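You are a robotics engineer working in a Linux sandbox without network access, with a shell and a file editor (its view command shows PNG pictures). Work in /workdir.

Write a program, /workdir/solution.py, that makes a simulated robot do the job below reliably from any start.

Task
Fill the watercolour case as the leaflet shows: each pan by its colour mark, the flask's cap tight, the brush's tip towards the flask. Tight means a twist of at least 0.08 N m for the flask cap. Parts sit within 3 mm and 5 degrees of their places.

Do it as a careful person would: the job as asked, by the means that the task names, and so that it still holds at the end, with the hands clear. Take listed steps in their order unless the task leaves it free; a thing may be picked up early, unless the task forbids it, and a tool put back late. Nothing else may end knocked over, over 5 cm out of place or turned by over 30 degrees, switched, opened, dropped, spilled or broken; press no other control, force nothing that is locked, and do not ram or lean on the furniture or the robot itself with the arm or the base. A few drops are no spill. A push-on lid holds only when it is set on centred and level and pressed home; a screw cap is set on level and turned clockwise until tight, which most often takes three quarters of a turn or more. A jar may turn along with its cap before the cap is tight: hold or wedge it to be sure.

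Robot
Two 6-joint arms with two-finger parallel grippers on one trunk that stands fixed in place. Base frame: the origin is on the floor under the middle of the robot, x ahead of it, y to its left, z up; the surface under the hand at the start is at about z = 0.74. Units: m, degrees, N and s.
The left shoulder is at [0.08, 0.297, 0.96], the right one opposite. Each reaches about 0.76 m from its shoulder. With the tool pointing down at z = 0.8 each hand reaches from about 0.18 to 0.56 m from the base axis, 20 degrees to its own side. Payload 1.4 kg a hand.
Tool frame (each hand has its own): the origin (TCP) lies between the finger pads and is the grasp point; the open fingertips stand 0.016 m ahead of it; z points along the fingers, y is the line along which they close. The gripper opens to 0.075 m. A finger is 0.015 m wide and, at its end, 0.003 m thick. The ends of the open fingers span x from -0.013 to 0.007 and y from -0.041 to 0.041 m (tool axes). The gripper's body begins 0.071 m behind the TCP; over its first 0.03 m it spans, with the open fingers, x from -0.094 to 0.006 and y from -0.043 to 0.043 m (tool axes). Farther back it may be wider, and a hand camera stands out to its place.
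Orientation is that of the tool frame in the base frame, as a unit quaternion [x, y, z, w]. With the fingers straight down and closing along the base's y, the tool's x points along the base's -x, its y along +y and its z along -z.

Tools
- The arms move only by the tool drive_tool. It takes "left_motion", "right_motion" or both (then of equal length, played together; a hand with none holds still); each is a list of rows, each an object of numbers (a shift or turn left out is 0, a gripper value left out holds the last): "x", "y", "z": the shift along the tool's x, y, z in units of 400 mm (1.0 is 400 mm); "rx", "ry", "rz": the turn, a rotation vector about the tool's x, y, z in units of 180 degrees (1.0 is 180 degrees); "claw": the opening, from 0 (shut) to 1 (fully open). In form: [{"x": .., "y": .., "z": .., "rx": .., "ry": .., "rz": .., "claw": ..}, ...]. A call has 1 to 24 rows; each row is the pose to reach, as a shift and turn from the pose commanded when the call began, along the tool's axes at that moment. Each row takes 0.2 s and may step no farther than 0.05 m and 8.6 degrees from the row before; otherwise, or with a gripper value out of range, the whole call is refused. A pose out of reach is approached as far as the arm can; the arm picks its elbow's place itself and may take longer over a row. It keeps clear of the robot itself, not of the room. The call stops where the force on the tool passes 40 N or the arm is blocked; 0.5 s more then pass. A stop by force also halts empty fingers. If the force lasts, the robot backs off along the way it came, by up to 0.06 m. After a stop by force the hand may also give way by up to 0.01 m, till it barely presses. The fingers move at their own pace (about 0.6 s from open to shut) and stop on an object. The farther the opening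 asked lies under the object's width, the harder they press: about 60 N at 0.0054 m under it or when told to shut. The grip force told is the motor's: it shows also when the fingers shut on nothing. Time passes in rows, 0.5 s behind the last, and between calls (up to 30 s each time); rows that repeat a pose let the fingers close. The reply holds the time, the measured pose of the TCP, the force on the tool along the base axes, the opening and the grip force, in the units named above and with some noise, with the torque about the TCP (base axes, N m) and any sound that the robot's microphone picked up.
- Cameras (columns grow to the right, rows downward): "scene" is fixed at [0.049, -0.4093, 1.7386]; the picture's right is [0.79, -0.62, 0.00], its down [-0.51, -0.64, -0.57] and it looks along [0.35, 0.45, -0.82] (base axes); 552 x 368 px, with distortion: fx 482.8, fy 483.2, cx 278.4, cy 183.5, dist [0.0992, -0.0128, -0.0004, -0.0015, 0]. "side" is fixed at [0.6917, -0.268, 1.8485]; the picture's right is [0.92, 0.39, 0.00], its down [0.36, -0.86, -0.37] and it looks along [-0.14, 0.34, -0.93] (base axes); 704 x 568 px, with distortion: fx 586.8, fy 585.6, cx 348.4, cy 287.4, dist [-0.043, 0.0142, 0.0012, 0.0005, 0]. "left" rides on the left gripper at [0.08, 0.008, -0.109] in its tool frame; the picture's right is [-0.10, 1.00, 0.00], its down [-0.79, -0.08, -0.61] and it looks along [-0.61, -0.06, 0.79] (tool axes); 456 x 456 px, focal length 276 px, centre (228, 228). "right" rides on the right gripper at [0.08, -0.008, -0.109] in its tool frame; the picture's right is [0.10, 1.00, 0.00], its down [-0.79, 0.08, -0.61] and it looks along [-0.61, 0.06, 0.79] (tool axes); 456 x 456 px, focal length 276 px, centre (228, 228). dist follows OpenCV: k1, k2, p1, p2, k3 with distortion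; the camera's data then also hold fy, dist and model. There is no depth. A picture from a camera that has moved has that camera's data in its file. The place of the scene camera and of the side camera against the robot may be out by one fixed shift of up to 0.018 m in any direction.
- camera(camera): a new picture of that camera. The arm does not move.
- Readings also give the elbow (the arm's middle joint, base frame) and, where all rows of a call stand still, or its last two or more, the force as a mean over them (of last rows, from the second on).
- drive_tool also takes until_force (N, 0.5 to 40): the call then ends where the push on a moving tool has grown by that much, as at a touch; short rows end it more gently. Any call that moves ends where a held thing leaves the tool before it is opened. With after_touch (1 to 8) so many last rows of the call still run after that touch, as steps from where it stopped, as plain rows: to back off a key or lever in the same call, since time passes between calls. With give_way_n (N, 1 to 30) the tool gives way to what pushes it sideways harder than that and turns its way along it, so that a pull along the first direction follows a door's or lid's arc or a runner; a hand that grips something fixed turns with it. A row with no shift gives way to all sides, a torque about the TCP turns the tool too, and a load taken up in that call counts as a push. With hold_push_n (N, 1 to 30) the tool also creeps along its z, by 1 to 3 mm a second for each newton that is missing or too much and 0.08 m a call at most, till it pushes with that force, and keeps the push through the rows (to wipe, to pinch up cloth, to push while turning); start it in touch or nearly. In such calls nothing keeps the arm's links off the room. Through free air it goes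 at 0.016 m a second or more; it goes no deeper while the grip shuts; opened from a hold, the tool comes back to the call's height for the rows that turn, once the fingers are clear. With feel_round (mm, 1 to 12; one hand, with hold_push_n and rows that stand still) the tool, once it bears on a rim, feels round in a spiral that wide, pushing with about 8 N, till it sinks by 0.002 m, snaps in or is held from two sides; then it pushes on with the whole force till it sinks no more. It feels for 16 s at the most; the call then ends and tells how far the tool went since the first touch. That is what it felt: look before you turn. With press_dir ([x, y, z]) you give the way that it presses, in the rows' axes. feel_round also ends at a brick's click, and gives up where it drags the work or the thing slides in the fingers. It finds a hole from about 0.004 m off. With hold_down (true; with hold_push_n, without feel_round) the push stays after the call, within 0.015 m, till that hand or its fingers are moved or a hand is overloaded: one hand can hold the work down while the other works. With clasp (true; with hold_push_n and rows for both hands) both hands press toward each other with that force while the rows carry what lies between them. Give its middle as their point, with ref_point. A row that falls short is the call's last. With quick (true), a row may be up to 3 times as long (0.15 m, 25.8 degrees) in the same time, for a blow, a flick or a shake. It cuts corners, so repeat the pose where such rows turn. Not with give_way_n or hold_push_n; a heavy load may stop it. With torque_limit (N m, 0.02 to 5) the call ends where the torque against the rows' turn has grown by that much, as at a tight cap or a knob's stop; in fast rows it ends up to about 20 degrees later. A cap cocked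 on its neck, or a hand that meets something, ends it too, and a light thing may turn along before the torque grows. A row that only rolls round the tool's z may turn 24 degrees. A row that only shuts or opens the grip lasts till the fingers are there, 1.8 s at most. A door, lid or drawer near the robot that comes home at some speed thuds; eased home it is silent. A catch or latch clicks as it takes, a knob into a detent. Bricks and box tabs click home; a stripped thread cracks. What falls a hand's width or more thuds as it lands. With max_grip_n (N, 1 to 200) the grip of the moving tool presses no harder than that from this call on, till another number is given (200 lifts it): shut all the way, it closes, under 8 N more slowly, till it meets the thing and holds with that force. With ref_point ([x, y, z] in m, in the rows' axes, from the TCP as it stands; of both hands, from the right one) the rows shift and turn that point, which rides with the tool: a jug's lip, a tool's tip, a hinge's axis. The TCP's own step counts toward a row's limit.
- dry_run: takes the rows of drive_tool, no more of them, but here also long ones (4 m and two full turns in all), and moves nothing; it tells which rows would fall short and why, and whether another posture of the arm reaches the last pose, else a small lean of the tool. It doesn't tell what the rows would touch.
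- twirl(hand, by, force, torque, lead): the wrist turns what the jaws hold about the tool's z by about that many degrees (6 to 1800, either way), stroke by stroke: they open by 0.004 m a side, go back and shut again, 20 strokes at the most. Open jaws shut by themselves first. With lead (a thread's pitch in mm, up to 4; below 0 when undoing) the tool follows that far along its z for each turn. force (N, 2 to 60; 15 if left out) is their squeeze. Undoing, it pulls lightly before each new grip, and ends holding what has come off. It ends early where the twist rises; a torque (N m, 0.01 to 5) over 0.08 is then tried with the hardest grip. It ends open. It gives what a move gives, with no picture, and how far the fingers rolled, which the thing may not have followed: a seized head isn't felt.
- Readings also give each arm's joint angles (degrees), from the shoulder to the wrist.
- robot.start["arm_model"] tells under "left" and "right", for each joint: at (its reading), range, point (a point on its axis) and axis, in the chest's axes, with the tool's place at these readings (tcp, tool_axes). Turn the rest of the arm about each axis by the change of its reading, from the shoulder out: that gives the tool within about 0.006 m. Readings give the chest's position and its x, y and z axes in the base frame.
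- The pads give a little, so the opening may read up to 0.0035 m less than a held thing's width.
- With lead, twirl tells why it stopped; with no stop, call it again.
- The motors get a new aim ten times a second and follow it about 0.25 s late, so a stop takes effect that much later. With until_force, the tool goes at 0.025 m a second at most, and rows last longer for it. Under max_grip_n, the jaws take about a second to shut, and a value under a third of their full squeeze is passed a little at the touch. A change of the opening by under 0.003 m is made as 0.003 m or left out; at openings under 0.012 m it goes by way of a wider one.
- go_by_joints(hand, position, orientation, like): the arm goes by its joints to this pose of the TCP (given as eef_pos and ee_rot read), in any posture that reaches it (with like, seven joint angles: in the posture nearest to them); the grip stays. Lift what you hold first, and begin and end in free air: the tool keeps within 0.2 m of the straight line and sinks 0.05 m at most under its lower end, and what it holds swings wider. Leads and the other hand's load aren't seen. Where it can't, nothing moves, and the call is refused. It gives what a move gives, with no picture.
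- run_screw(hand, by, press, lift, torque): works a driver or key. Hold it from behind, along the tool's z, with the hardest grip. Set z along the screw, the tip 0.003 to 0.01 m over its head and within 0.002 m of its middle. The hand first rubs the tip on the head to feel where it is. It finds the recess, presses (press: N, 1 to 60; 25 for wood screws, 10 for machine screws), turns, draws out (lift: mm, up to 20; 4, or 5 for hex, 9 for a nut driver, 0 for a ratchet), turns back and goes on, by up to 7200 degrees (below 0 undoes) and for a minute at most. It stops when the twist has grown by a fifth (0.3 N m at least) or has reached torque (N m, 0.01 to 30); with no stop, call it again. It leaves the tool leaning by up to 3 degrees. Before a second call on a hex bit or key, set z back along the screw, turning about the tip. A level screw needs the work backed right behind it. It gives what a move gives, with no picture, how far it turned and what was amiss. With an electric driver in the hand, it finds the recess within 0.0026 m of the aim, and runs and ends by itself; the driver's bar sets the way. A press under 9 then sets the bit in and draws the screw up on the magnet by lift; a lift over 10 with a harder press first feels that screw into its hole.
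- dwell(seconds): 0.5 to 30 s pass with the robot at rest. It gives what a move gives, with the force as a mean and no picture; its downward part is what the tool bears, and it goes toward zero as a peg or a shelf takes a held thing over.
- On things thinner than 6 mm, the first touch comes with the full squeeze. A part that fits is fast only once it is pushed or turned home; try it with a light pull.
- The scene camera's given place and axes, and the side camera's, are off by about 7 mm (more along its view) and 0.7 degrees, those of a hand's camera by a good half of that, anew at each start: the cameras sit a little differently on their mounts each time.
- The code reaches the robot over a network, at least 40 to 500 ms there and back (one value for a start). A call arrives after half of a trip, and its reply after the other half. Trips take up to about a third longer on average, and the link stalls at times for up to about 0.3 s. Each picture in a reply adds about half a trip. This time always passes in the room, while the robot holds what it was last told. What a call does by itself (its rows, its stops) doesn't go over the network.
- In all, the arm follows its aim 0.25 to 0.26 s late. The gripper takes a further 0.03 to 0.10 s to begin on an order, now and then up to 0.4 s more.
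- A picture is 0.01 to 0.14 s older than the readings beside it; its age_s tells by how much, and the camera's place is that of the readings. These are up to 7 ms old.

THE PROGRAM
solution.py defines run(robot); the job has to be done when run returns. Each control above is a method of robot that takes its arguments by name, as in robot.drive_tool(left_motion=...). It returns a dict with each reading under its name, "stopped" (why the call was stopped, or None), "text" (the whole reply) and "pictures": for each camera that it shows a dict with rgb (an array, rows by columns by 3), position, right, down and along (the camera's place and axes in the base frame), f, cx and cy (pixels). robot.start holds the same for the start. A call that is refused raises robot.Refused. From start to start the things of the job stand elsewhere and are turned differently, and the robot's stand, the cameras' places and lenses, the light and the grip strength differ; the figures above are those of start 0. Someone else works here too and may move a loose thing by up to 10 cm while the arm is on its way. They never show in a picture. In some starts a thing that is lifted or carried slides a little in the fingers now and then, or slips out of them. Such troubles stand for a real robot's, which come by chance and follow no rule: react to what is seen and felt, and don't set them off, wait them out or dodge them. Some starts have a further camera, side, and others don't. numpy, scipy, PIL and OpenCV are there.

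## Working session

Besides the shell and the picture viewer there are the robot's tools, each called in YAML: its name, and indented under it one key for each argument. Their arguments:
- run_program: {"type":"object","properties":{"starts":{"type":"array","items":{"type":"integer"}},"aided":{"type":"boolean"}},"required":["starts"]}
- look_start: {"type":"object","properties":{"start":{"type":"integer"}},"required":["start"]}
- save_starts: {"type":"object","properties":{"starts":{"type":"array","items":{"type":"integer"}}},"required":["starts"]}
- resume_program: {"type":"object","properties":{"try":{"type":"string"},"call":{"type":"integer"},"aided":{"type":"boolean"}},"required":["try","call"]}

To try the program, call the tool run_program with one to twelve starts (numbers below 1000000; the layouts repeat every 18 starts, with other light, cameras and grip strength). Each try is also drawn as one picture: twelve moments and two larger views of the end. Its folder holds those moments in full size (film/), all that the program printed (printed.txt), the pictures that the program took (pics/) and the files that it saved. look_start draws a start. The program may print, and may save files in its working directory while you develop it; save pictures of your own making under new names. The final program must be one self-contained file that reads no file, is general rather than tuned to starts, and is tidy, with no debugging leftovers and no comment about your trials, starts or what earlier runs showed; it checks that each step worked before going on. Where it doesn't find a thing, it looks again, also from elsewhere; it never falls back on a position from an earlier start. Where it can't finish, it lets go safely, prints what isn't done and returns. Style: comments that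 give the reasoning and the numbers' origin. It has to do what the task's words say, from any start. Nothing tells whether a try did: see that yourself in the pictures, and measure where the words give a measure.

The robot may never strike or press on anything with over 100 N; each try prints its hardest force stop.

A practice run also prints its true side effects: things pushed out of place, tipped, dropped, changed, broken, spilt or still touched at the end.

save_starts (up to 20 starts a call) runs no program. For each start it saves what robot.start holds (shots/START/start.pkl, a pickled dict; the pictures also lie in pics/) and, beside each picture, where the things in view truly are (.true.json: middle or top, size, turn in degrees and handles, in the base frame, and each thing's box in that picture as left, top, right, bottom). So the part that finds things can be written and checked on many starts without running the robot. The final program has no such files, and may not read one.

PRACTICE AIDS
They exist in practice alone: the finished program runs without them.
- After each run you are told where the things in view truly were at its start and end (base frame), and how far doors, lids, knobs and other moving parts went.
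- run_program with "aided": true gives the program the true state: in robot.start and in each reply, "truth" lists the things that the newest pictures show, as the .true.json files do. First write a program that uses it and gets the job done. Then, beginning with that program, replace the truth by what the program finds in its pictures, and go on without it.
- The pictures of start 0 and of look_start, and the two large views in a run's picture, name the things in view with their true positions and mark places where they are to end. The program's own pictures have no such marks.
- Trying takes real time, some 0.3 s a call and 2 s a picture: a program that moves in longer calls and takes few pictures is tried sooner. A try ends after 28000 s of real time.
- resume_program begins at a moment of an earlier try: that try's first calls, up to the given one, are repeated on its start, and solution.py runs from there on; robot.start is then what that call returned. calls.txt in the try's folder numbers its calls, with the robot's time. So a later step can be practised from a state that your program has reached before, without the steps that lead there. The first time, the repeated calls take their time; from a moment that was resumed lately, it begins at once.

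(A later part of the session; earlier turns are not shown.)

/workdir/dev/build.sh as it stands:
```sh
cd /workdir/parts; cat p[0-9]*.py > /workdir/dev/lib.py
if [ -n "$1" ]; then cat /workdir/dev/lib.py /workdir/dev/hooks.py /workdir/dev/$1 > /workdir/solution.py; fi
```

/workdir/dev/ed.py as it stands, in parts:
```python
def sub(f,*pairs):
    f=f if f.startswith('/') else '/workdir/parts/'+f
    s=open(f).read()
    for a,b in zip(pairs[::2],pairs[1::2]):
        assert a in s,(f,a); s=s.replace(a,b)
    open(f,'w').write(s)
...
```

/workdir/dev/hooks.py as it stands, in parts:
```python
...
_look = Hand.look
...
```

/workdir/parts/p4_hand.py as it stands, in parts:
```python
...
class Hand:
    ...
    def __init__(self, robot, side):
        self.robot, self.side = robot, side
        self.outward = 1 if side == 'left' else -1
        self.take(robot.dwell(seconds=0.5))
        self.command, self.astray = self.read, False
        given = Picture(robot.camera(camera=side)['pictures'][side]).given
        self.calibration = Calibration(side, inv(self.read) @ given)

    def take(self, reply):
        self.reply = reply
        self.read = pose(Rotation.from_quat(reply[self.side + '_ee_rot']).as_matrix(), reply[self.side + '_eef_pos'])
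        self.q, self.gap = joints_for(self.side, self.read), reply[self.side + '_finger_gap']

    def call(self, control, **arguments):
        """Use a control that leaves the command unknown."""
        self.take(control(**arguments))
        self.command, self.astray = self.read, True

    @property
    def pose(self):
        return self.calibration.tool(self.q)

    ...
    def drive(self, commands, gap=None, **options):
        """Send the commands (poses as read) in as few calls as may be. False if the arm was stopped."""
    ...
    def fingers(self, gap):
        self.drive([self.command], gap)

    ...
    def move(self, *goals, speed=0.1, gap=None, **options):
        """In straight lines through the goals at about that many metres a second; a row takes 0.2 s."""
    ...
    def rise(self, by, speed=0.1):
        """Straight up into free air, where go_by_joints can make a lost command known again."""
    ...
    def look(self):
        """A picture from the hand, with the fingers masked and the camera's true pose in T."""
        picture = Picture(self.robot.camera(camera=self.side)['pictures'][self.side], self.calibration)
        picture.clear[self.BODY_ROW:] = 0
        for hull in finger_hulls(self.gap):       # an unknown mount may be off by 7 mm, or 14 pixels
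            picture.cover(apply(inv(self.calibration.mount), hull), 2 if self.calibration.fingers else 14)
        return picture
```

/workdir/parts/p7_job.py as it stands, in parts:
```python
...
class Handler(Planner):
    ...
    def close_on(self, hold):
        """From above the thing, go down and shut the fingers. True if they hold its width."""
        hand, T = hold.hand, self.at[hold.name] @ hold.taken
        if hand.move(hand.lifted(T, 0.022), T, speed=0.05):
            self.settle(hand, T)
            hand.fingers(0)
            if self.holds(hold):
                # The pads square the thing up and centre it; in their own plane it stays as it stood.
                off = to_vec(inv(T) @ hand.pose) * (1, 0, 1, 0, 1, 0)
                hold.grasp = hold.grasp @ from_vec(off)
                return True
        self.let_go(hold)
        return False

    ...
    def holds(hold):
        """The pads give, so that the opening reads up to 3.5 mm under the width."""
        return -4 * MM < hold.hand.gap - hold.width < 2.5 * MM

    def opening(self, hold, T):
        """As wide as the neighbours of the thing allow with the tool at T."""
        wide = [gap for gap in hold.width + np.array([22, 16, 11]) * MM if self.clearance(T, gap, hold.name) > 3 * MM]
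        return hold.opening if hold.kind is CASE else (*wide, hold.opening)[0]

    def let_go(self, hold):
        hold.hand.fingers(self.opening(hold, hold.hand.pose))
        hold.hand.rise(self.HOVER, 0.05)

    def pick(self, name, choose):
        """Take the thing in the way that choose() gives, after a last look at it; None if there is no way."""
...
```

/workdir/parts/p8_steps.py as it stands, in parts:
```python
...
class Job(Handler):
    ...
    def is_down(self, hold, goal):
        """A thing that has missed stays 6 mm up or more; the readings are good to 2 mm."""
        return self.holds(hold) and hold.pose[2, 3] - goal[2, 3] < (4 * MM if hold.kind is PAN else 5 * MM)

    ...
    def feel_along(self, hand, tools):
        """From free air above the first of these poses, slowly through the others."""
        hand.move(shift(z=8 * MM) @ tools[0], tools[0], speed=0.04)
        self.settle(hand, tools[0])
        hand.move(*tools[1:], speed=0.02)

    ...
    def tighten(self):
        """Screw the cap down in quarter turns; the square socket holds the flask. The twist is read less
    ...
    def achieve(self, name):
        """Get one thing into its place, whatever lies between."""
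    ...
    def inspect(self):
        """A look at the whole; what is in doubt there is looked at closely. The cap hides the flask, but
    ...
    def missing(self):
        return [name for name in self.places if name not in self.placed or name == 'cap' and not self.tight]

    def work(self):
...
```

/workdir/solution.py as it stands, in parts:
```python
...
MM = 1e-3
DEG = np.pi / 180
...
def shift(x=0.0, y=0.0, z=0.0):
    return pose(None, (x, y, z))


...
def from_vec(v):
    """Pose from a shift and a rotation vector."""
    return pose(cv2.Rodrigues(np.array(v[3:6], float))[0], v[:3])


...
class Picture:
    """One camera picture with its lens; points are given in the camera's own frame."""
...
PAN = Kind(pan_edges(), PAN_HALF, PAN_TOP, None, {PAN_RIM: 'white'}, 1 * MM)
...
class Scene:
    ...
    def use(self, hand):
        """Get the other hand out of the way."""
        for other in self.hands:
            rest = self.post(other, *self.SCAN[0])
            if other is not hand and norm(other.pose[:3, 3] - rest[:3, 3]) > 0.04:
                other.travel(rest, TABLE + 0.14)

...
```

```bash
cd /workdir; cat parts/p8_steps.py; cat dev/x7.py dev/hooks.py
```

```text
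# ---------------------------------------------------------------- the job

class Job(Handler):
    # How far above its place each kind first meets the case: pins, pocket, socket, neck and cradles.
    ENTRY = {INSERT: 11.6 * MM, PAN: PLATE, FLASK: SOCKET_TOP - FLOOR, CAP: FLASK_TOP - SHOULDER, BRUSH: 6 * MM}

    capped = False          # once set on, the cap holds to the flask and can only be turned
    tight = False

    def aim(self, hold, place, height):
        """Bring the held thing that far above its place, by pictures that show both."""
        hand = hold.hand
        for _ in range(4):
            picture = hand.look()
            if not (self.holds(hold) and self.see_held(hold, picture)):
                return False
            if not self.see_base(picture, place):
                hand.rise(0.06)
                self.at[hold.name] = hold.pose
                if not self.see_case(hand.look()):
                    return False
            T = shift(z=height) @ self.at['case'] @ place @ hold.grasp
            off = norm(to_vec(inv(T) @ hand.pose) * np.repeat((1, 0.1), 3))
            if off < 7 * MM:
                return True
            if hand.margin(T) < 0.5 * DEG:
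                return False
            if off > 0.02:
                self.carry(hold, T @ inv(hold.grasp))
            else:
                hand.move(T, speed=0.05)
        return False

    def is_down(self, hold, goal):
        """A thing that has missed stays 6 mm up or more; the readings are good to 2 mm."""
        return self.holds(hold) and hold.pose[2, 3] - goal[2, 3] < (4 * MM if hold.kind is PAN else 5 * MM)

    def lower(self, hold, goal, attempt):
        """Straight down. Where the insert comes to rest on the pins, it is rubbed over them in a widening
        spiral; friction in the joints swallows about half of its radius."""
        hand, T, entry = hold.hand, goal @ hold.grasp, self.ENTRY[hold.kind]
        hand.move(shift(z=entry + 3 * MM) @ T, speed=0.04)
        self.settle(hand, shift(z=entry + 3 * MM) @ T, 1 * MM)
        if hold.kind is INSERT:
            hand.move(shift(z=entry - 6 * MM) @ T, speed=0.02)
            for ring in range(4):
                if hold.pose[2, 3] - goal[2, 3] < entry - 4.5 * MM or not self.holds(hold):
                    break
                hand.follow([shift(radius * np.cos(angle), radius * np.sin(angle), entry - 7 * MM) @ T for radius, angle in
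                             zip(np.linspace(1 + ring, 2 + ring, 12) * 1.2 * MM, np.arange(12) * 30 * DEG + attempt * 2)])
        hand.move(shift(z=-3 * MM) @ T, speed=0.03)
        return self.is_down(hold, goal)

    def tip_in(self, hold, goal, attempt):
        """A square foot has 0.5 mm of play, less than the arm can aim. So it is tilted till one corner is
        3 mm lower than the next, that corner is dipped in well clear of the walls and slid against them.
        The arm yields about 1.5 mm to a newton, so the command goes well beyond the walls."""
        hand, kind, ways = hold.hand, hold.kind, []
        rim = shift(z=self.ENTRY[kind]) @ goal
        for sx, sy in itertools.product((1, -1), repeat=2):
            corner = shift(*kind.half * (sx, sy))
            tilt = np.array([0, 0, 0, *(1.5 * MM / kind.half[::-1] * (-sy, sx)), 0])

            def held(out, depth, share):
                return rim @ corner @ shift(out * sx, out * sy, -depth) @ from_vec(share * tilt) @ inv(corner)

            way = [held(-3.5 * MM, -6 * MM, 1), held(-3.5 * MM, 4 * MM, 1), held(5 * MM, 4.5 * MM, 1),
                   held(4 * MM, 4.5 * MM, 0), held(0, self.ENTRY[kind] + 2.5 * MM, 0)]
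            tools = np.array(way) @ hold.grasp
            gap = min(self.clearance(T @ hold.grasp, hold.width, hold.name) for T in (held(-3.5 * MM, 2.5 * MM, 1), held(0, 3 * MM, 1)))
            if kind is PAN:
                gap = min(gap, self.distances(apply(way[0], kind.footprint), hold.name).min())
            ways.append((strain(hand, tools).max() + max(0, 4 * MM - gap) / MM, tools))
        ways.sort(key=lambda way: way[0])
        ways = [tools for cost, tools in ways if cost <= ways[0][0] + 3]
        self.feel_along(hand, ways[attempt % len(ways)])
        return self.is_down(hold, goal)

    def feel_along(self, hand, tools):
        """From free air above the first of these poses, slowly through the others."""
        hand.move(shift(z=8 * MM) @ tools[0], tools[0], speed=0.04)
        self.settle(hand, tools[0])
        hand.move(*tools[1:], speed=0.02)

    def tip_on(self, hold, goal, attempt):
        """The cap has as little play. Tilted towards a finger, its low side hooks over the neck and is drawn
        against it; the flask is loose enough in its socket to centre itself. A first touch well off centre
        gives the neck's height as the arm reads it, and a cap that is on lies 4 mm lower."""
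        hand, neck = hold.hand, shift(z=self.ENTRY[CAP]) @ goal
        across = unit(hold.grasp[:3, 1] * (1, 1, 0))

        def held(side, out, up, tilt=0):
            return neck @ from_vec(np.r_[(side * out * across + up * UP) * MM, side * tilt * DEG * np.cross(UP, across)]) @ hold.grasp

        sides = sorted((1, -1), key=lambda side: strain(hand, held(side, 4, 5, 18)))
        sides = [side for side in sides if hand.margin(held(side, 4, 5, 18)) > 1 * DEG] or sides
        hand.move(held(sides[0], 7, 5), held(sides[0], 7, -4.5), speed=0.03)
        neck = shift(z=hold.pose[2, 3] - neck[2, 3]) @ neck
        for k, draw in enumerate(((1.5, 1.5, -0.5, 3.5), (3.5, -0.5, 1.5, 1.5))[attempt % 2]):
            side = sides[k % len(sides)]
            hand.move(shift(z=5 * MM) @ hand.pose, held(side, 4.5, 5, 18), held(side, 4.5, 0.7, 18), speed=0.04)
            self.settle(hand, held(side, 4.5, 0.7, 18), 1 * MM)
            hand.move(held(side, -draw, 0.7, 18), held(side, -draw, -2, 10), held(side, -draw, -4), held(side, 0, -7), speed=0.02)
            self.capped = self.holds(hold) and hold.pose[2, 3] < neck[2, 3] - 2 * MM
            print('   hook', side, draw, (hold.pose[2, 3] - neck[2, 3]) / MM, (neck[2, 3] - goal[2, 3]) / MM)
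            if self.capped or not self.holds(hold):
                break
        return self.capped

    def tighten(self):
        """Screw the cap down in quarter turns; the square socket holds the flask. The twist is read less
        what the empty wrist's friction shows, and is taken to 0.2 N m, well over the 0.08 asked for."""
        tips = (self.at['case'] @ self.places['cap'])[:3, 3] + 4 * MM * UP
        strokes = [(hand, np.array([grasp_pose(tips, hand.azimuth(tips) + (first - angle) * DEG, 0) for angle in range(-5, span + 1, 5)]))
                   for hand in self.hands for span in (90, 45) for first in range(-60, 111, 10)]
        hand, stroke = min(strokes, key=lambda option: strain(*option, 6 * DEG).max() + 60 / len(option[1])
                           + 20 * norm(option[0].pose[:3, 3] - tips))
        wide, moment = 2 * CAP_RADIUS + 16 * MM, hand.side + '_moment'
        if norm(hand.pose[:3, 3] - stroke[0, :3, 3]) > 0.02:
            self.use(hand)
            hand.travel(hand.lifted(stroke[0], self.HOVER), gap=wide)
            self.see_base(hand.look(), self.places['cap'])
            stroke = shift(*(self.at['case'] @ self.places['cap'])[:3, 3] + 4 * MM * UP - tips) @ stroke
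        for _ in range(1080 // (5 * len(stroke) - 10)):          # three turns at the most
            hand.fingers(wide)
            hand.move(*self.round_to(hand, stroke[0]), stroke[1], speed=0.16)
            self.settle(hand, stroke[1])
            idle = hand.reply[moment][2]
            hand.drive([hand.command], 0, max_grip_n=35)       # the pads then slip at about 0.4 N m, which spares the thread
            if not -4 * MM < hand.gap - 2 * CAP_RADIUS < 2.5 * MM:
                stroke = shift(z=-1 * MM) @ stroke
                continue
            free = hand.follow(shift(z=-1.5 * MM) @ stroke[2:], torque_limit=0.15)
            print('   stroke', free, idle, hand.reply[moment][2], hand.gap, to_vec(inv(stroke[-1]) @ hand.pose) * MD)
            for _ in range(0 if free and hand.reply[moment][2] - idle < 0.13 else 8):
                hand.drive([hand.command @ turn('z', 2.5 * DEG)] * 2)
                print('   nudge', hand.reply[moment][2], hand.gap)
                self.tight = hand.reply[moment][2] - idle > 0.2
                if self.tight:
                    break
            if self.tight:
                hand.drive([hand.read] * 2)
                break
        hand.drive([hand.command], wide, max_grip_n=200)
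        hand.rise(self.HOVER, 0.05)
        if self.check(hand, 'cap'):
            return self.tight
        where = self.at.pop('cap')
        self.capped = not self.sits(hand.look(), 'flask')          # a bare neck: the cap has come off
        self.at['cap'], self.tight = where, self.tight and self.capped
        return False

    @staticmethod
    def round_to(hand, T):
        """Upright poses that lead to T with the wrist rolling the way that its range allows."""
        start = hand.pose
        roll = hand.calibration.readings(T)[5] - hand.q[5]
        angle = roll + wrap(yaw_of(T @ FINGERS_DOWN) - yaw_of(start @ FINGERS_DOWN) - roll)
        return [pose((turn('z', (share - 1) * angle) @ T)[:3, :3], start[:3, 3] + share * (T[:3, 3] - start[:3, 3]))
                for share in (1 / 3, 2 / 3, 1)]

    def sits(self, picture, name):
        """Whether the picture shows the thing in its place. One that rests on a rim is so tilted or raised
        that a third of its edges miss."""
        kind, place = KINDS[name], self.places[name]
        if not self.see_base(picture, place):
            return False
        T = inv(picture.T) @ self.at['case'] @ place
        T = facing(T) if kind is BRUSH else T
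        top = self.at['case'][2, 3] + place[2, 3] + kind.height
        view = picture.without([body for body in self.bodies(name) if body[:, 2].max() > top + 2 * MM])
        edges = kind.edges.above(self.ENTRY[kind] + 2 * MM) if kind in (PAN, FLASK) else kind.edges
        sigma = np.array([(2 if kind is BRUSH else 0.7) * MM, 0.7 * MM, 0.5 * MM, 0.5 * DEG, 0.5 * DEG, 1 * DEG])
        fit = self.fit = fit_edges(view, edges, T, sigma, (4, 2, 1.5, 1.5))
        self.off = inv(T) @ fit.T
        return (fit.share > 0.82 and fit.whole > 0.4 and norm((inv(T) @ fit.T)[:3, 3]) < 2.3 * MM
                and looks_right(view, kind, fit) and is_named(name, fit))

    def check(self, hand, name, near=True):
        """Look whether the thing sits in its place: from where the hand is, if that is near, and from elsewhere."""
        self.placed.discard(name)
        self.at[name] = self.at['case'] @ self.places[name]
        views = [T for _, T in viewpoints(hand, self.at[name][:3, 3], self.at[name][2, 3] + np.array([0.08, 0.11]), row=150)]
        for T in ([None] * near + views[:25:12])[:3]:
            if T is not None:
                hand.travel(T, gap=Hand.FULL_GAP)
            if self.sits(hand.look(), name):
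                self.placed.add(name)
                self.fallen.discard(name)
                self.set_case(self.at['case'])
                return True
        self.fallen.add(name)
        return False

    def put_in(self, hold):
        """Seat the held thing and let go of it."""
        hand, name, place = hold.hand, hold.name, inv(self.at['case']) @ hold.goal
        height = self.ENTRY[hold.kind] + 18 * MM
        seat = {PAN: self.tip_in, FLASK: self.tip_in, CAP: self.tip_on}.get(hold.kind, self.lower)
        self.carry(hold, shift(z=height) @ hold.goal)
        for attempt in range(4):
            if not (self.holds(hold) and self.aim(hold, place, height)):
                break
            goal = self.at['case'] @ place
            if seat(hold, goal, attempt):
                if name == 'cap':
                    return self.tighten()
                self.let_go(hold)
                return self.check(hand, name)
            if self.holds(hold):
                hand.move(shift(z=height) @ goal @ hold.grasp, speed=0.05)
        self.put_back(hold)
        return False

    def way_in(self, name):
        return self.plan(name, self.at['case'] @ self.variants(name), True)

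    def install(self, name):
        hold = self.pick(name, lambda: self.way_in(name))
        return bool(hold) and self.put_in(hold)

    def achieve(self, name):
        """Get one thing into its place, whatever lies between."""
        for _ in range(6):
            if name == 'cap' and self.capped:
                if self.tighten():
                    return True
            elif name not in self.at and not self.search(name):
                return False
            elif self.way_in(name) is None:          # no one grasp serves for taking it and for putting it in
                if not (self.set_aside(name, for_grasp=True) or name == 'insert' and self.pull_insert() or self.bring_case()):
                    return False
                continue
            elif self.install(name):
                return True
            moves = self.case_moves
            if self.view_case(self.nearer('case')) and self.case_moves > moves:
                self.bring_case()
        return False

    def inspect(self):
        """A look at the whole; what is in doubt there is looked at closely. The cap hides the flask, but
        can't be in its place unless the flask is."""
        hand = self.nearer('case')
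        self.use(hand)
        for _, T in viewpoints(hand, self.at['case'][:3, 3], TABLE + np.array([0.15, 0.19]))[:1]:
            hand.travel(T, gap=Hand.FULL_GAP)
        picture = hand.look()
        self.see_case(picture)
        shown = [name for name in self.places if name in self.placed and not (name == 'flask' and self.capped)]
        for name in [name for name in shown if not self.sits(picture, name)]:
            hand = self.nearer(name)
            self.use(hand)
            self.check(hand, name, False)

    def missing(self):
        return [name for name in self.places if name not in self.placed or name == 'cap' and not self.tight]

    def work(self):
        self.survey()
        if 'case' not in self.at:
            return
        if self.bring_case():
            self.calibrate()
        for _ in range(3):
            for name in self.missing():
                base = 'insert' if name in PAINTS else 'flask' if name == 'cap' else None
                if base in (None, *self.placed):
                    self.achieve(name)
            self.inspect()
            if not self.missing():
                return


def run(robot):
    job = Job(robot)
    job.work()
    job.use(None)
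    print('Not done: ' + ', '.join(job.missing()) if job.missing() else 'The case is filled.')
def run(robot):
    try: _run(Counted(robot))
    finally: dump()


# ======== dev hooks
import pickle, time, sys, json, glob, types
np.set_printoptions(linewidth=200, suppress=True, precision=1)
MD = np.repeat((1e3, 1 / DEG), 3)
PICS = []; STATES = {}; CALLS = [0]; DEPTH = [0]; LAST = {}
class Counted:
    def __init__(self, robot): self.r = robot; self.Refused = robot.Refused; self.start = robot.start
    def __getattr__(self, name):
        f = getattr(self.r, name)
        def g(**k):
            r = f(**k); CALLS[0] += 1
            if r.get('truth'): LAST['truth'] = r['truth']
            if r.get('t'): LAST['t'] = r['t']
            if r.get('stopped'): say('STOPPED', name, r['stopped'])
            if name in ('twirl',): say([l for l in r['text'].split('\n') if not l.startswith(('left', 'right', 'chest'))], {k: v for k, v in r.items() if k not in ('text', 'truth', 'pictures') and not k.startswith(('left', 'right', 'chest'))})
            return r
        return g
def say(*a): print(f"{CALLS[0]:4d} " + ' ' * DEPTH[0] + ' '.join(str(x) for x in a))
def fp(T): return f'({T[0,3]*1e3:.1f},{T[1,3]*1e3:.1f},{T[2,3]*1e3-740:.1f},{yaw_of(T)/DEG:.1f})'
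def fmt(x):
    if isinstance(x, Hold): return f'<{x.name} {x.hand.side} w{x.width*1e3:.0f} lean{np.degrees(np.arccos(np.clip(-x.taken[2,2],-1,1))):.0f} c{x.cost:.1f} gap{x.hand.gap*1e3:.1f}>'
    if isinstance(x, Hand): return x.side
    if isinstance(x, Picture): return f'p{x.number}'
    if isinstance(x, Fit): return f'fit{x.count}/{x.share:.2f}'
    if isinstance(x, np.ndarray): return fp(x) if x.shape == (4, 4) else (f'way{len(x)}{fp(x[-1])}' if x.ndim == 3 else str(x))
    if isinstance(x, (float, np.floating)): return f'{x*1e3:.1f}m'
    if isinstance(x, (list, tuple)): return '[' + ','.join(fmt(y) for y in x[:6] if not (isinstance(y, np.ndarray) and y.ndim == 2 and y.shape != (4, 4))) + ']'
    if callable(x): return ''
    return str(x)
def trace(cls, name, enter=False, after=None):
    f = getattr(cls, name)
    def g(self, *a, **k):
        if enter: say('>', name, *map(fmt, a)); DEPTH[0] += 1
        old = a[0].grasp if name == 'see_held' else None
        try: r = f(self, *a, **k)
        finally:
            if enter: DEPTH[0] -= 1
        extra = to_vec(a[0].grasp @ inv(old)) * MD if old is not None else (after(self, a, r) if after else '')
        say('<' if enter else '', name, *([] if enter else map(fmt, a)), '=', fmt(r), extra)
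        return r
    setattr(cls, name, g)
_look = Hand.look
def _logged_look(self):
    p = _look(self)
    PICS.append(p); p.number = len(PICS) - 1; p.gap = self.gap; p.values = self.calibration.values; p.fingers = bool(self.calibration.fingers)
    p.at = dict(LAST['job'].at) if 'job' in LAST else None; p.placed = set(LAST['job'].placed) if 'job' in LAST else None; p.truth = LAST.pop('truth', None); p.mask = p.clear.copy()
    return p
Hand.look = _logged_look
def checkpoint(job, tag):
    rs = [h.robot for h in job.hands]
    for h in job.hands: h.robot = None; h.reply = {k: v for k, v in h.reply.items() if k not in ('pictures', 'truth')}
    STATES[CALLS[0]] = pickle.dumps(dict(job=plain(job), calls=CALLS[0]))
    for h, r in zip(job.hands, rs): h.robot = r
    say('CHECKPOINT', tag)
def plain(o):
    if isinstance(o, (Scene, Hand, Calibration, Fit)): return ('OBJ', type(o).__name__, {k: plain(v) for k, v in o.__dict__.items() if k != 'robot'})
    if isinstance(o, list): return [plain(x) for x in o]
    if isinstance(o, tuple): return tuple(plain(x) for x in o)
    return o
def unplain(o):
    if isinstance(o, tuple) and len(o) == 3 and isinstance(o[0], str) and o[0] == 'OBJ':
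        x = object.__new__(globals()['Job' if o[1] in ('Handler', 'Job') and 'Job' in globals() else o[1]]); x.__dict__.update({k: unplain(v) for k, v in o[2].items()}); return x
    if isinstance(o, list): return [unplain(x) for x in o]
    if isinstance(o, tuple): return tuple(unplain(x) for x in o)
    return o
def restore(robot, run, call):
    D = pickle.loads(pickle.load(open(glob.glob(f'/workdir/runs/{run}*/states.pkl')[0], 'rb'))[call])
    job = unplain(D['job']); CALLS[0] = call
    for h in job.hands:
        h.robot = robot; c = h.calibration
        if len(c.values) == 13: c.values = np.r_[c.values[:12], 0, 0, c.values[12], 0, 0]
    job.__dict__.setdefault('fallen', set()); job.places['cap'] = shift(*SOCKET, FLOOR + SHOULDER)
    job.robot = robot; LAST['job'] = job
    return job
def dump(extra=None):
    pickle.dump(STATES, open('states.pkl', 'wb'))
    pickle.dump(dict(extra=extra, pics=[dict(rgb=p.raw, given=p.given, q=p.q, side=p.calibration.side, gap=p.gap, clear=np.packbits(p.mask), at=p.at, placed=p.placed, truth=p.truth,
        values=p.values, gain=p.calibration.gain, fingers=p.fingers, mount=p.calibration.given_mount) for p in PICS]), open('log.pkl', 'wb'))
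def rms(c):
    out = []
    for place in {v[2] for v in c.views}:
        Ts = [c.tool(q) @ c.mount @ f.T for q, f, pl in c.views if pl == place]
        e = np.array([to_vec(inv(flat(*Ts[0][:2, 3], TABLE, yaw_of(Ts[0]))) @ T) for T in Ts]); e[:, [0, 1, 5]] -= e[:, [0, 1, 5]].mean(0); out += list(e)
    return np.sqrt(np.mean(np.square(out), 0)) * MD if out else None
def cal(job):
    for h in job.hands:
        c = h.calibration
        say(h.side, bool(c.fingers), len(c.views), 'off', c.values[:6] / DEG, 'mount', c.values[6:12] * MD, 'base', c.values[12:] * MD[:5], 'rms', rms(c))
def true_of(name):
    t = PICS[-1].truth
    if not t: return ''
    t = t['things'] if isinstance(t, dict) else t
    at = LAST['job'].at.get(name)
    t = [x for x in t if x['name'].endswith('pan' if name in PAINTS else name)]
    if not t or at is None: return ''
    x = min(t, key=lambda x: norm(np.array(x['centre'][:2]) - at[:2, 3]))
    return f"true({x['centre'][0]*1e3:.0f},{x['centre'][1]*1e3:.0f},{x['foot_top_z'][0]*1e3-740:.0f},{x['yaw']:.0f},t{x['tilt']})"
for n in ('pick', 'set_aside', 'bring_case', 'pull_insert', 'search'): trace(Handler, n, True)
for n in ('see_held', 'close_on', 'case_route', 'carry'): trace(Handler, n)
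trace(Handler, 'settle', after=lambda s, a, r: (a[0].pose[:3, 3] - a[1][:3, 3]) * 1e3)
trace(Handler, 'see', after=lambda s, a, r: fp(s.at[a[1]]) + true_of(a[1]))
trace(Handler, 'see_base', after=lambda s, a, r: fp(s.at['case']) + true_of('case'))
trace(Handler, 'view_case', after=lambda s, a, r: fp(s.at['case']) + true_of('case'))
trace(Handler, 'calibrate', after=lambda s, a, r: cal(s))
trace(Handler, 'survey', after=lambda s, a, r: {k: fp(T) for k, T in s.at.items()})
for n in ('install', 'put_in'): trace(Job, n, True)
trace(Job, 'aim')
trace(Job, 'lower', after=lambda s, a, r: to_vec(inv(a[1]) @ a[0].pose) * MD)
trace(Job, 'tip_in', after=lambda s, a, r: to_vec(inv(a[1]) @ a[0].pose) * MD)
trace(Job, 'sits', after=lambda s, a, r: f"{fmt(s.__dict__.pop('fit', None))} {to_vec(s.__dict__.pop('off', np.eye(4))) * MD} {true_of(a[1])}")
trace(Job, 'tip_on', after=lambda s, a, r: to_vec(inv(a[1]) @ a[0].pose) * MD); trace(Job, 'tighten', True); trace(Job, 'put_back', True); trace(Job, 'achieve', True)
trace(Job, 'see_askew', after=lambda s, a, r: fp(s.at[a[1]]) + f't{tilt_of(s.at[a[1]])/DEG:.0f}' + true_of(a[1]))

trace(Job, 'inspect', True)
for n in ('survey', 'bring_case', 'calibrate', 'achieve'):
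    def _wrap(n=n, f=getattr(Job, n)):
        def g(self, *a, **k):
            r = f(self, *a, **k)
            if DEPTH[0] == 0: checkpoint(self, f"{n} {a} t={LAST.get('t')} cpu={time.process_time():.0f}")
            return r
        setattr(Job, n, g)
    _wrap()
_init = Job.__init__
def _logged_init(self, robot):
    _init(self, robot); LAST['job'] = self
Job.__init__ = _logged_init
_run = run
```

```bash
cd /workdir/dev && cat > /tmp/e1.py <<'EOF'
from ed import *
sub('p4_hand.py', '''        picture = Picture(self.robot.camera(camera=self.side)['pictures'][self.side], self.calibration)
''', '''        for _ in range(3):          # a picture is older than its pose, so the arm must have come to rest
            before = self.q
            self.take(self.robot.camera(camera=self.side))
            if abs(self.q - before).max() < 0.15 * DEG:
                break
        picture = Picture(self.reply['pictures'][self.side], self.calibration)
''', '''    def call(self, control, **arguments):
        """Use a control that leaves the command unknown."""
        self.take(control(**arguments))
        self.command, self.astray = self.read, True

''', '', '''        self.command, self.astray = self.read, False
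''', '''        self.command, self.astray, self.hold = self.read, False, None
''')
sub('p7_job.py', '''                hold.grasp = hold.grasp @ from_vec(off)
''', '''                hold.grasp, hand.hold = hold.grasp @ from_vec(off), hold
''', '''        hold.hand.fingers(self.opening(hold, hold.hand.pose))
''', '''        hold.hand.fingers(self.opening(hold, hold.hand.pose))
        hold.hand.hold = None
''', '''        else:
            hold.hand.rise(self.HOVER, 0.05)
''', '''        else:
            hold.hand.hold = None
            hold.hand.rise(self.HOVER, 0.05)
''')
sub('p8_steps.py', '''    def is_down(self, hold, goal):
        """A thing that has missed stays 6 mm up or more; the readings are good to 2 mm."""
        return self.holds(hold) and hold.pose[2, 3] - goal[2, 3] < (4 * MM if hold.kind is PAN else 5 * MM)
''', '''    def is_down(self, hold, goal, attempt):
        """A thing that has missed stays 6 mm up or more. The readings are good to about 3 mm, so where they
        leave a doubt twice, the thing is let go of and a picture decides."""
        return self.holds(hold) and hold.pose[2, 3] - goal[2, 3] < (4 * MM if hold.kind is PAN and not attempt else 5.3 * MM)
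''', '''        hand.move(shift(z=-3 * MM) @ T, speed=0.03)
        return self.is_down(hold, goal)
''', '''        hand.move(shift(z=-3 * MM) @ T, speed=0.03)
        return self.is_down(hold, goal, attempt)
''', '''        self.feel_along(hand, ways[attempt % len(ways)])
        return self.is_down(hold, goal)
''', '''        self.feel_along(hand, ways[attempt % len(ways)])
        return self.is_down(hold, goal, attempt)
''', '''        hand.drive([hand.command], wide, max_grip_n=200)
''', '''        hand.drive([hand.command], wide, max_grip_n=200)
        hand.hold = None
''', '''        for _ in range(6):
            if name == 'cap' and self.capped:
                if self.tighten():
                    return True
''', '''        for attempt in range(6):
            if name == 'cap' and self.capped:
                if self.tighten() or attempt > 1:
                    return self.tight
''', '''                if base in (None, *self.placed):
                    self.achieve(name)
            self.inspect()
            if not self.missing():
                return


def run(robot):
    job = Job(robot)
    job.work()
    job.use(None)
''', '''                if base in (None, *self.placed):
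                    self.safely(self.achieve, name)
            self.safely(self.inspect)
            if not self.missing():
                return

    def safely(self, step, *arguments):
        """A step that breaks off, by a refused call or otherwise, must not leave anything in a hand."""
        try:
            step(*arguments)
        except Exception as error:
            print('A step broke off:', repr(error))
            for hand in self.hands:
                hold, hand.hold = hand.hold, None
                if hold and (hold.name == 'case' or hold.name == 'cap' and self.capped):
                    self.safely(self.let_go, hold)
                elif hold:
                    self.safely(self.put_back, hold)


def run(robot):
    job = Job(robot)
    job.safely(job.work)
    job.safely(job.use, None)
''', "print('   hook'", "say('   hook'", "print('   stroke'", "say('   stroke'", "print('   nudge'", "say('   nudge'",
"            print('A step broke off:', repr(error))\n", "            print('A step broke off:', repr(error))\n            say(__import__('traceback').format_exc())\n")
EOF
python3 /tmp/e1.py 2>&1 || (cp /tmp/e1.py ./e1.py; python3 e1.py)
python3 - <<'EOF'
s=open('/workdir/dev/hooks.py').read()
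s=s.replace('''def say(*a): print(f"{CALLS[0]:4d} " + ' ' * DEPTH[0] + ' '.join(str(x) for x in a))''','''LOG = open('dev.txt', 'a', buffering=1)
def say(*a): LOG.write(f"{CALLS[0]:4d} " + ' ' * DEPTH[0] + ' '.join(str(x) for x in a) + '\\n')''')
s=s.replace('''    p = _look(self)
''','''    q0, c0 = self.q, CALLS[0]
    p = _look(self)
    if CALLS[0] - c0 > 1: say('retake', CALLS[0] - c0 - 1, (self.q - q0) / DEG, 'elbow', round(self.q[2] / DEG))
''')
s=s.replace("        h.robot = robot; c = h.calibration","        h.robot = robot; c = h.calibration; h.hold = None")
open('/workdir/dev/hooks.py','w').write(s)
EOF
cat ed.py; sh build.sh x7.py; cd /workdir; python3 -c "import ast;ast.parse(open('solution.py').read())"; grep -n "safely" solution.py | head -3
```

```text
Traceback (most recent call last):
  File "/tmp/e1.py", line 1, in <module>
    from ed import *
ModuleNotFoundError: No module named 'ed'
def sub(f,*pairs):
    f=f if f.startswith('/') else '/workdir/parts/'+f
    s=open(f).read()
    for a,b in zip(pairs[::2],pairs[1::2]):
        assert a in s,(f,a); s=s.replace(a,b)
    open(f,'w').write(s)
def cut(f,a,b,new):
    f=f if f.startswith('/') else '/workdir/parts/'+f
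    s=open(f).read(); i=s.index(a); j=s.index(b,i) if b else len(s)
    open(f,'w').write(s[:i]+new+s[j:])
1948:                    self.safely(self.achieve, name)
1949:            self.safely(self.inspect)
1953:    def safely(self, step, *arguments):
```

run_program:
  starts: [102,103,110,111]
  aided: true

```text
start 102: the program ran to its end; ended at 8 s after 7 calls; force stops 0; side effects: none; picture: runs/030_start102/film.png
truly, at the start (base frame, m): watercolour case middle [0.528, 0.024, 0.752], turned 6.0 degrees; pan insert middle [0.592, 0.222, 0.751], turned 0.0 degrees; paint pan middle [0.541, -0.201, 0.747], turned -59.0 degrees; paint pan middle [0.484, 0.366, 0.747], turned -102.0 degrees; paint pan middle [0.33, 0.382, 0.747], turned -53.0 degrees; paint pan middle [0.441, -0.316, 0.747], turned 160.0 degrees; paint pan middle [0.432, 0.153, 0.747], turned 125.0 degrees; paint pan middle [0.362, -0.142, 0.747], turned -146.0 degrees; paint pan middle [0.412, -0.207, 0.747], turned 110.0 degrees; paint pan middle [0.363, 0.297, 0.747], turned 29.0 degrees; water flask middle [0.493, -0.115, 0.764], turned -83.0 degrees; wash brush middle [0.615, -0.193, 0.757], turned -63.0 degrees; flask cap middle [0.562, -0.307, 0.747], turned -80.0 degrees
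truly, at the end (base frame, m): watercolour case middle [0.528, 0.024, 0.752], turned 6.0 degrees; pan insert middle [0.592, 0.222, 0.751], turned 0.0 degrees; paint pan middle [0.541, -0.201, 0.747], turned -59.0 degrees; paint pan middle [0.484, 0.366, 0.747], turned -102.0 degrees; paint pan middle [0.33, 0.382, 0.747], turned -53.0 degrees; paint pan middle [0.441, -0.316, 0.747], turned 160.0 degrees; paint pan middle [0.432, 0.153, 0.747], turned 125.0 degrees; paint pan middle [0.362, -0.142, 0.747], turned -146.0 degrees; paint pan middle [0.412, -0.207, 0.747], turned 110.0 degrees; paint pan middle [0.363, 0.297, 0.747], turned 29.0 degrees; water flask middle [0.493, -0.115, 0.764], turned -83.0 degrees; wash brush middle [0.615, -0.193, 0.757], turned -63.0 degrees; flask cap middle [0.562, -0.307, 0.747], turned -80.0 degrees
A step broke off: KeyError('right_ee_rot')
Not done: insert, yellow, orange, red, purple, blue, green, brown, black, flask, cap, brush

start 103: the program ran to its end; ended at 9 s after 7 calls; force stops 0; side effects: none; picture: runs/030_start103/film.png
truly, at the start (base frame, m): watercolour case middle [0.59, -0.098, 0.752], turned 178.0 degrees; pan insert middle [0.639, 0.163, 0.751], turned -85.0 degrees; paint pan middle [0.275, -0.239, 0.747], turned 90.0 degrees; paint pan middle [0.529, 0.045, 0.747], turned -1.0 degrees; paint pan middle [0.301, 0.192, 0.747], turned 30.0 degrees; paint pan middle [0.314, -0.335, 0.747], turned 30.0 degrees; paint pan middle [0.349, -0.028, 0.747], turned -135.0 degrees; paint pan middle [0.537, -0.31, 0.747], turned 51.0 degrees; paint pan middle [0.429, -0.339, 0.747], turned -90.0 degrees; paint pan middle [0.479, 0.249, 0.747], turned 41.0 degrees; water flask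 middle [0.597, -0.28, 0.764], turned 146.0 degrees; wash brush middle [0.699, -0.281, 0.757], turned -75.0 degrees; flask cap middle [0.441, -0.26, 0.747], turned 115.0 degrees
truly, at the end (base frame, m): watercolour case middle [0.59, -0.098, 0.752], turned 178.0 degrees; pan insert middle [0.639, 0.163, 0.751], turned -85.0 degrees; paint pan middle [0.275, -0.239, 0.747], turned 90.0 degrees; paint pan middle [0.529, 0.045, 0.747], turned -1.0 degrees; paint pan middle [0.301, 0.192, 0.747], turned 30.0 degrees; paint pan middle [0.314, -0.335, 0.747], turned 30.0 degrees; paint pan middle [0.349, -0.028, 0.747], turned -135.0 degrees; paint pan middle [0.537, -0.31, 0.747], turned 51.0 degrees; paint pan middle [0.429, -0.339, 0.747], turned -90.0 degrees; paint pan middle [0.479, 0.249, 0.747], turned 41.0 degrees; water flask middle [0.597, -0.28, 0.764], turned 146.0 degrees; wash brush middle [0.699, -0.281, 0.757], turned -75.0 degrees; flask cap middle [0.441, -0.26, 0.747], turned 115.0 degrees
A step broke off: KeyError('right_ee_rot')
Not done: insert, yellow, orange, red, purple, blue, green, brown, black, flask, cap, brush

start 110: the program ran to its end; ended at 9 s after 7 calls; force stops 0; side effects: none; picture: runs/030_start110/film.png
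truly, at the start (base frame, m): watercolour case middle [0.708, -0.102, 0.752], turned 19.0 degrees; pan insert middle [0.726, 0.266, 0.751], turned -176.0 degrees; paint pan middle [0.434, -0.282, 0.747], turned -96.0 degrees; paint pan middle [0.389, -0.007, 0.747], turned 66.0 degrees; paint pan middle [0.562, 0.121, 0.747], turned -52.0 degrees; paint pan middle [0.504, -0.489, 0.747], turned 92.0 degrees; paint pan middle [0.434, -0.117, 0.747], turned 0.0 degrees; paint pan middle [0.514, -0.215, 0.747], turned -25.0 degrees; paint pan middle [0.564, -0.294, 0.747], turned -110.0 degrees; paint pan middle [0.457, 0.125, 0.747], turned 175.0 degrees; water flask middle [0.656, -0.284, 0.764], turned 94.0 degrees; wash brush middle [0.77, -0.344, 0.757], turned -116.0 degrees; flask cap middle [0.546, -0.422, 0.747], turned 16.0 degrees
truly, at the end (base frame, m): watercolour case middle [0.708, -0.102, 0.752], turned 19.0 degrees; pan insert middle [0.726, 0.266, 0.751], turned -176.0 degrees; paint pan middle [0.434, -0.282, 0.747], turned -96.0 degrees; paint pan middle [0.389, -0.007, 0.747], turned 66.0 degrees; paint pan middle [0.562, 0.121, 0.747], turned -52.0 degrees; paint pan middle [0.504, -0.489, 0.747], turned 92.0 degrees; paint pan middle [0.434, -0.117, 0.747], turned 0.0 degrees; paint pan middle [0.514, -0.215, 0.747], turned -25.0 degrees; paint pan middle [0.564, -0.294, 0.747], turned -110.0 degrees; paint pan middle [0.457, 0.125, 0.747], turned 175.0 degrees; water flask middle [0.656, -0.284, 0.764], turned 94.0 degrees; wash brush middle [0.77, -0.344, 0.757], turned -116.0 degrees; flask cap middle [0.546, -0.422, 0.747], turned 16.0 degrees
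A step broke off: KeyError('right_ee_rot')
Not done: insert, yellow, orange, red, purple, blue, green, brown, black, flask, cap, brush

start 111: the program ran to its end; ended at 10 s after 7 calls; force stops 0; side effects: none; picture: runs/030_start111/film.png
truly, at the start (base frame, m): watercolour case middle [0.524, 0.094, 0.752], turned -94.0 degrees; pan insert middle [0.745, 0.333, 0.751], turned 168.0 degrees; paint pan middle [0.376, -0.032, 0.747], turned 5.0 degrees; paint pan middle [0.354, 0.263, 0.747], turned -146.0 degrees; paint pan middle [0.442, 0.402, 0.747], turned -19.0 degrees; paint pan middle [0.272, -0.194, 0.747], turned 137.0 degrees; paint pan middle [0.288, 0.124, 0.747], turned -71.0 degrees; paint pan middle [0.45, -0.159, 0.747], turned -109.0 degrees; paint pan middle [0.339, -0.136, 0.747], turned -5.0 degrees; paint pan middle [0.288, 0.206, 0.747], turned 151.0 degrees; water flask middle [0.455, -0.078, 0.764], turned 100.0 degrees; wash brush middle [0.611, -0.18, 0.757], turned -89.0 degrees; flask cap middle [0.481, -0.216, 0.747], turned -125.0 degrees
truly, at the end (base frame, m): watercolour case middle [0.524, 0.094, 0.752], turned -94.0 degrees; pan insert middle [0.745, 0.333, 0.751], turned 168.0 degrees; paint pan middle [0.376, -0.032, 0.747], turned 5.0 degrees; paint pan middle [0.354, 0.263, 0.747], turned -146.0 degrees; paint pan middle [0.442, 0.402, 0.747], turned -19.0 degrees; paint pan middle [0.272, -0.194, 0.747], turned 137.0 degrees; paint pan middle [0.288, 0.124, 0.747], turned -71.0 degrees; paint pan middle [0.45, -0.159, 0.747], turned -109.0 degrees; paint pan middle [0.339, -0.136, 0.747], turned -5.0 degrees; paint pan middle [0.288, 0.206, 0.747], turned 151.0 degrees; water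 flask middle [0.455, -0.078, 0.764], turned 100.0 degrees; wash brush middle [0.611, -0.18, 0.757], turned -89.0 degrees; flask cap middle [0.481, -0.216, 0.747], turned -125.0 degrees
A step broke off: KeyError('right_ee_rot')
Not done: insert, yellow, orange, red, purple, blue, green, brown, black, flask, cap, brush
```

```bash
cd /workdir/dev && cat > e1.py <<'EOF'
from ed import *
sub('p4_hand.py', '''            before = self.q
            self.take(self.robot.camera(camera=self.side))
            if abs(self.q - before).max() < 0.15 * DEG:
                break
        picture = Picture(self.reply['pictures'][self.side], self.calibration)
''', '''            picture = Picture(self.robot.camera(camera=self.side)['pictures'][self.side], self.calibration)
            crept, self.q = abs(picture.q - self.q).max(), picture.q
            if crept < 0.15 * DEG:
                break
''')
EOF
python3 e1.py; sh build.sh x7.py
```

```text
(no output)
```

run_program:
  starts: [102,103,110,111]
  aided: true

```text
start 102: the program ran to its end; ended at 732 s after 480 calls; force stops 0; side effects: none; picture: runs/031_start102/film.png
truly, at the start (base frame, m): watercolour case middle [0.528, 0.024, 0.752], turned 6.0 degrees; pan insert middle [0.592, 0.222, 0.751], turned 0.0 degrees; paint pan middle [0.541, -0.201, 0.747], turned -59.0 degrees; paint pan middle [0.484, 0.366, 0.747], turned -102.0 degrees; paint pan middle [0.33, 0.382, 0.747], turned -53.0 degrees; paint pan middle [0.441, -0.316, 0.747], turned 160.0 degrees; paint pan middle [0.432, 0.153, 0.747], turned 125.0 degrees; paint pan middle [0.362, -0.142, 0.747], turned -146.0 degrees; paint pan middle [0.412, -0.207, 0.747], turned 110.0 degrees; paint pan middle [0.363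, 0.297, 0.747], turned 29.0 degrees; water flask middle [0.493, -0.115, 0.764], turned -83.0 degrees; wash brush middle [0.615, -0.193, 0.757], turned -63.0 degrees; flask cap middle [0.562, -0.307, 0.747], turned -80.0 degrees
truly, at the end (base frame, m): watercolour case middle [0.385, -0.032, 0.752], turned -61.0 degrees; pan insert middle [0.386, 0.003, 0.763], turned -61.0 degrees; paint pan middle [0.382, 0.062, 0.759], turned -61.0 degrees; paint pan middle [0.399, 0.031, 0.759], turned -61.0 degrees; paint pan middle [0.416, -0.001, 0.759], turned -61.0 degrees; paint pan middle [0.433, -0.032, 0.759], turned 119.0 degrees; paint pan middle [0.338, 0.039, 0.759], turned 119.0 degrees; paint pan middle [0.355, 0.007, 0.759], turned -61.0 degrees; paint pan middle [0.372, -0.024, 0.759], turned 119.0 degrees; paint pan middle [0.389, -0.056, 0.759], turned 119.0 degrees; water flask middle [0.454, -0.094, 0.776], turned 29.0 degrees; wash brush middle [0.325, -0.044, 0.764], turned -61.0 degrees; flask cap middle [0.454, -0.094, 0.802], turned 24.0 degrees
The case is filled.

start 103: the program ran to its end; ended at 958 s after 630 calls; force stops 0; side effects: none; picture: runs/031_start103/film.png
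truly, at the start (base frame, m): watercolour case middle [0.59, -0.098, 0.752], turned 178.0 degrees; pan insert middle [0.639, 0.163, 0.751], turned -85.0 degrees; paint pan middle [0.275, -0.239, 0.747], turned 90.0 degrees; paint pan middle [0.529, 0.045, 0.747], turned -1.0 degrees; paint pan middle [0.301, 0.192, 0.747], turned 30.0 degrees; paint pan middle [0.314, -0.335, 0.747], turned 30.0 degrees; paint pan middle [0.349, -0.028, 0.747], turned -135.0 degrees; paint pan middle [0.537, -0.31, 0.747], turned 51.0 degrees; paint pan middle [0.429, -0.339, 0.747], turned -90.0 degrees; paint pan middle [0.479, 0.249, 0.747], turned 41.0 degrees; water flask middle [0.597, -0.28, 0.764], turned 146.0 degrees; wash brush middle [0.699, -0.281, 0.757], turned -75.0 degrees; flask cap middle [0.441, -0.26, 0.747], turned 115.0 degrees
truly, at the end (base frame, m): watercolour case middle [0.385, -0.087, 0.752], turned 174.0 degrees; pan insert middle [0.413, -0.107, 0.763], turned 174.0 degrees; paint pan middle [0.464, -0.138, 0.759], turned 174.0 degrees; paint pan middle [0.428, -0.134, 0.759], turned -6.0 degrees; paint pan middle [0.392, -0.131, 0.759], turned -6.0 degrees; paint pan middle [0.357, -0.127, 0.759], turned 174.0 degrees; paint pan middle [0.469, -0.088, 0.759], turned -6.0 degrees; paint pan middle [0.433, -0.085, 0.759], turned 174.0 degrees; paint pan middle [0.398, -0.081, 0.759], turned -6.0 degrees; paint pan middle [0.362, -0.077, 0.759], turned -6.0 degrees; water flask middle [0.294, -0.107, 0.776], turned -97.0 degrees; wash brush middle [0.786, -0.266, 0.745], turned -76.0 degrees; flask cap middle [0.294, -0.107, 0.797], turned -165.0 degrees
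Not done: brush

start 110: the program ran to its end; ended at 1023 s after 757 calls; force stops 0; side effects: none; picture: runs/031_start110/film.png
truly, at the start (base frame, m): watercolour case middle [0.708, -0.102, 0.752], turned 19.0 degrees; pan insert middle [0.726, 0.266, 0.751], turned -176.0 degrees; paint pan middle [0.434, -0.282, 0.747], turned -96.0 degrees; paint pan middle [0.389, -0.007, 0.747], turned 66.0 degrees; paint pan middle [0.562, 0.121, 0.747], turned -52.0 degrees; paint pan middle [0.504, -0.489, 0.747], turned 92.0 degrees; paint pan middle [0.434, -0.117, 0.747], turned 0.0 degrees; paint pan middle [0.514, -0.215, 0.747], turned -25.0 degrees; paint pan middle [0.564, -0.294, 0.747], turned -110.0 degrees; paint pan middle [0.457, 0.125, 0.747], turned 175.0 degrees; water flask middle [0.656, -0.284, 0.764], turned 94.0 degrees; wash brush middle [0.77, -0.344, 0.757], turned -116.0 degrees; flask cap middle [0.546, -0.422, 0.747], turned 16.0 degrees
truly, at the end (base frame, m): watercolour case middle [0.372, -0.092, 0.752], turned 66.0 degrees; pan insert middle [0.344, -0.112, 0.763], turned 66.0 degrees; paint pan middle [0.299, -0.151, 0.759], turned -114.0 degrees; paint pan middle [0.313, -0.118, 0.759], turned 66.0 degrees; paint pan middle [0.328, -0.086, 0.759], turned -114.0 degrees; paint pan middle [0.343, -0.053, 0.759], turned 66.0 degrees; paint pan middle [0.344, -0.171, 0.759], turned 66.0 degrees; paint pan middle [0.359, -0.139, 0.759], turned 66.0 degrees; paint pan middle [0.374, -0.106, 0.759], turned -114.0 degrees; paint pan middle [0.388, -0.072, 0.759], turned -114.0 degrees; water flask middle [0.381, 0.001, 0.776], turned 64.0 degrees; wash brush middle [0.418, -0.132, 0.764], turned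 66.0 degrees; flask cap middle [0.381, 0.001, 0.802], turned -116.0 degrees
The case is filled.

start 111: the program ran to its end; ended at 922 s after 535 calls; force stops 0; side effects: none; picture: runs/031_start111/film.png
truly, at the start (base frame, m): watercolour case middle [0.524, 0.094, 0.752], turned -94.0 degrees; pan insert middle [0.745, 0.333, 0.751], turned 168.0 degrees; paint pan middle [0.376, -0.032, 0.747], turned 5.0 degrees; paint pan middle [0.354, 0.263, 0.747], turned -146.0 degrees; paint pan middle [0.442, 0.402, 0.747], turned -19.0 degrees; paint pan middle [0.272, -0.194, 0.747], turned 137.0 degrees; paint pan middle [0.288, 0.124, 0.747], turned -71.0 degrees; paint pan middle [0.45, -0.159, 0.747], turned -109.0 degrees; paint pan middle [0.339, -0.136, 0.747], turned -5.0 degrees; paint pan middle [0.288, 0.206, 0.747], turned 151.0 degrees; water flask middle [0.455, -0.078, 0.764], turned 100.0 degrees; wash brush middle [0.611, -0.18, 0.757], turned -89.0 degrees; flask cap middle [0.481, -0.216, 0.747], turned -125.0 degrees
truly, at the end (base frame, m): watercolour case middle [0.398, 0.044, 0.752], turned -112.0 degrees; pan insert middle [0.425, 0.065, 0.763], turned -112.0 degrees; paint pan middle [0.469, 0.105, 0.759], turned 68.0 degrees; paint pan middle [0.456, 0.072, 0.759], turned -112.0 degrees; paint pan middle [0.442, 0.038, 0.759], turned -112.0 degrees; paint pan middle [0.428, 0.005, 0.759], turned 68.0 degrees; paint pan middle [0.423, 0.124, 0.759], turned -112.0 degrees; paint pan middle [0.409, 0.091, 0.759], turned -112.0 degrees; paint pan middle [0.395, 0.057, 0.759], turned -112.0 degrees; paint pan middle [0.381, 0.024, 0.759], turned 68.0 degrees; water flask middle [0.393, -0.049, 0.776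], turned 157.0 degrees; wash brush middle [0.35, 0.08, 0.764], turned -112.0 degrees; flask cap middle [0.393, -0.049, 0.797], turned 123.0 degrees
The case is filled.
```

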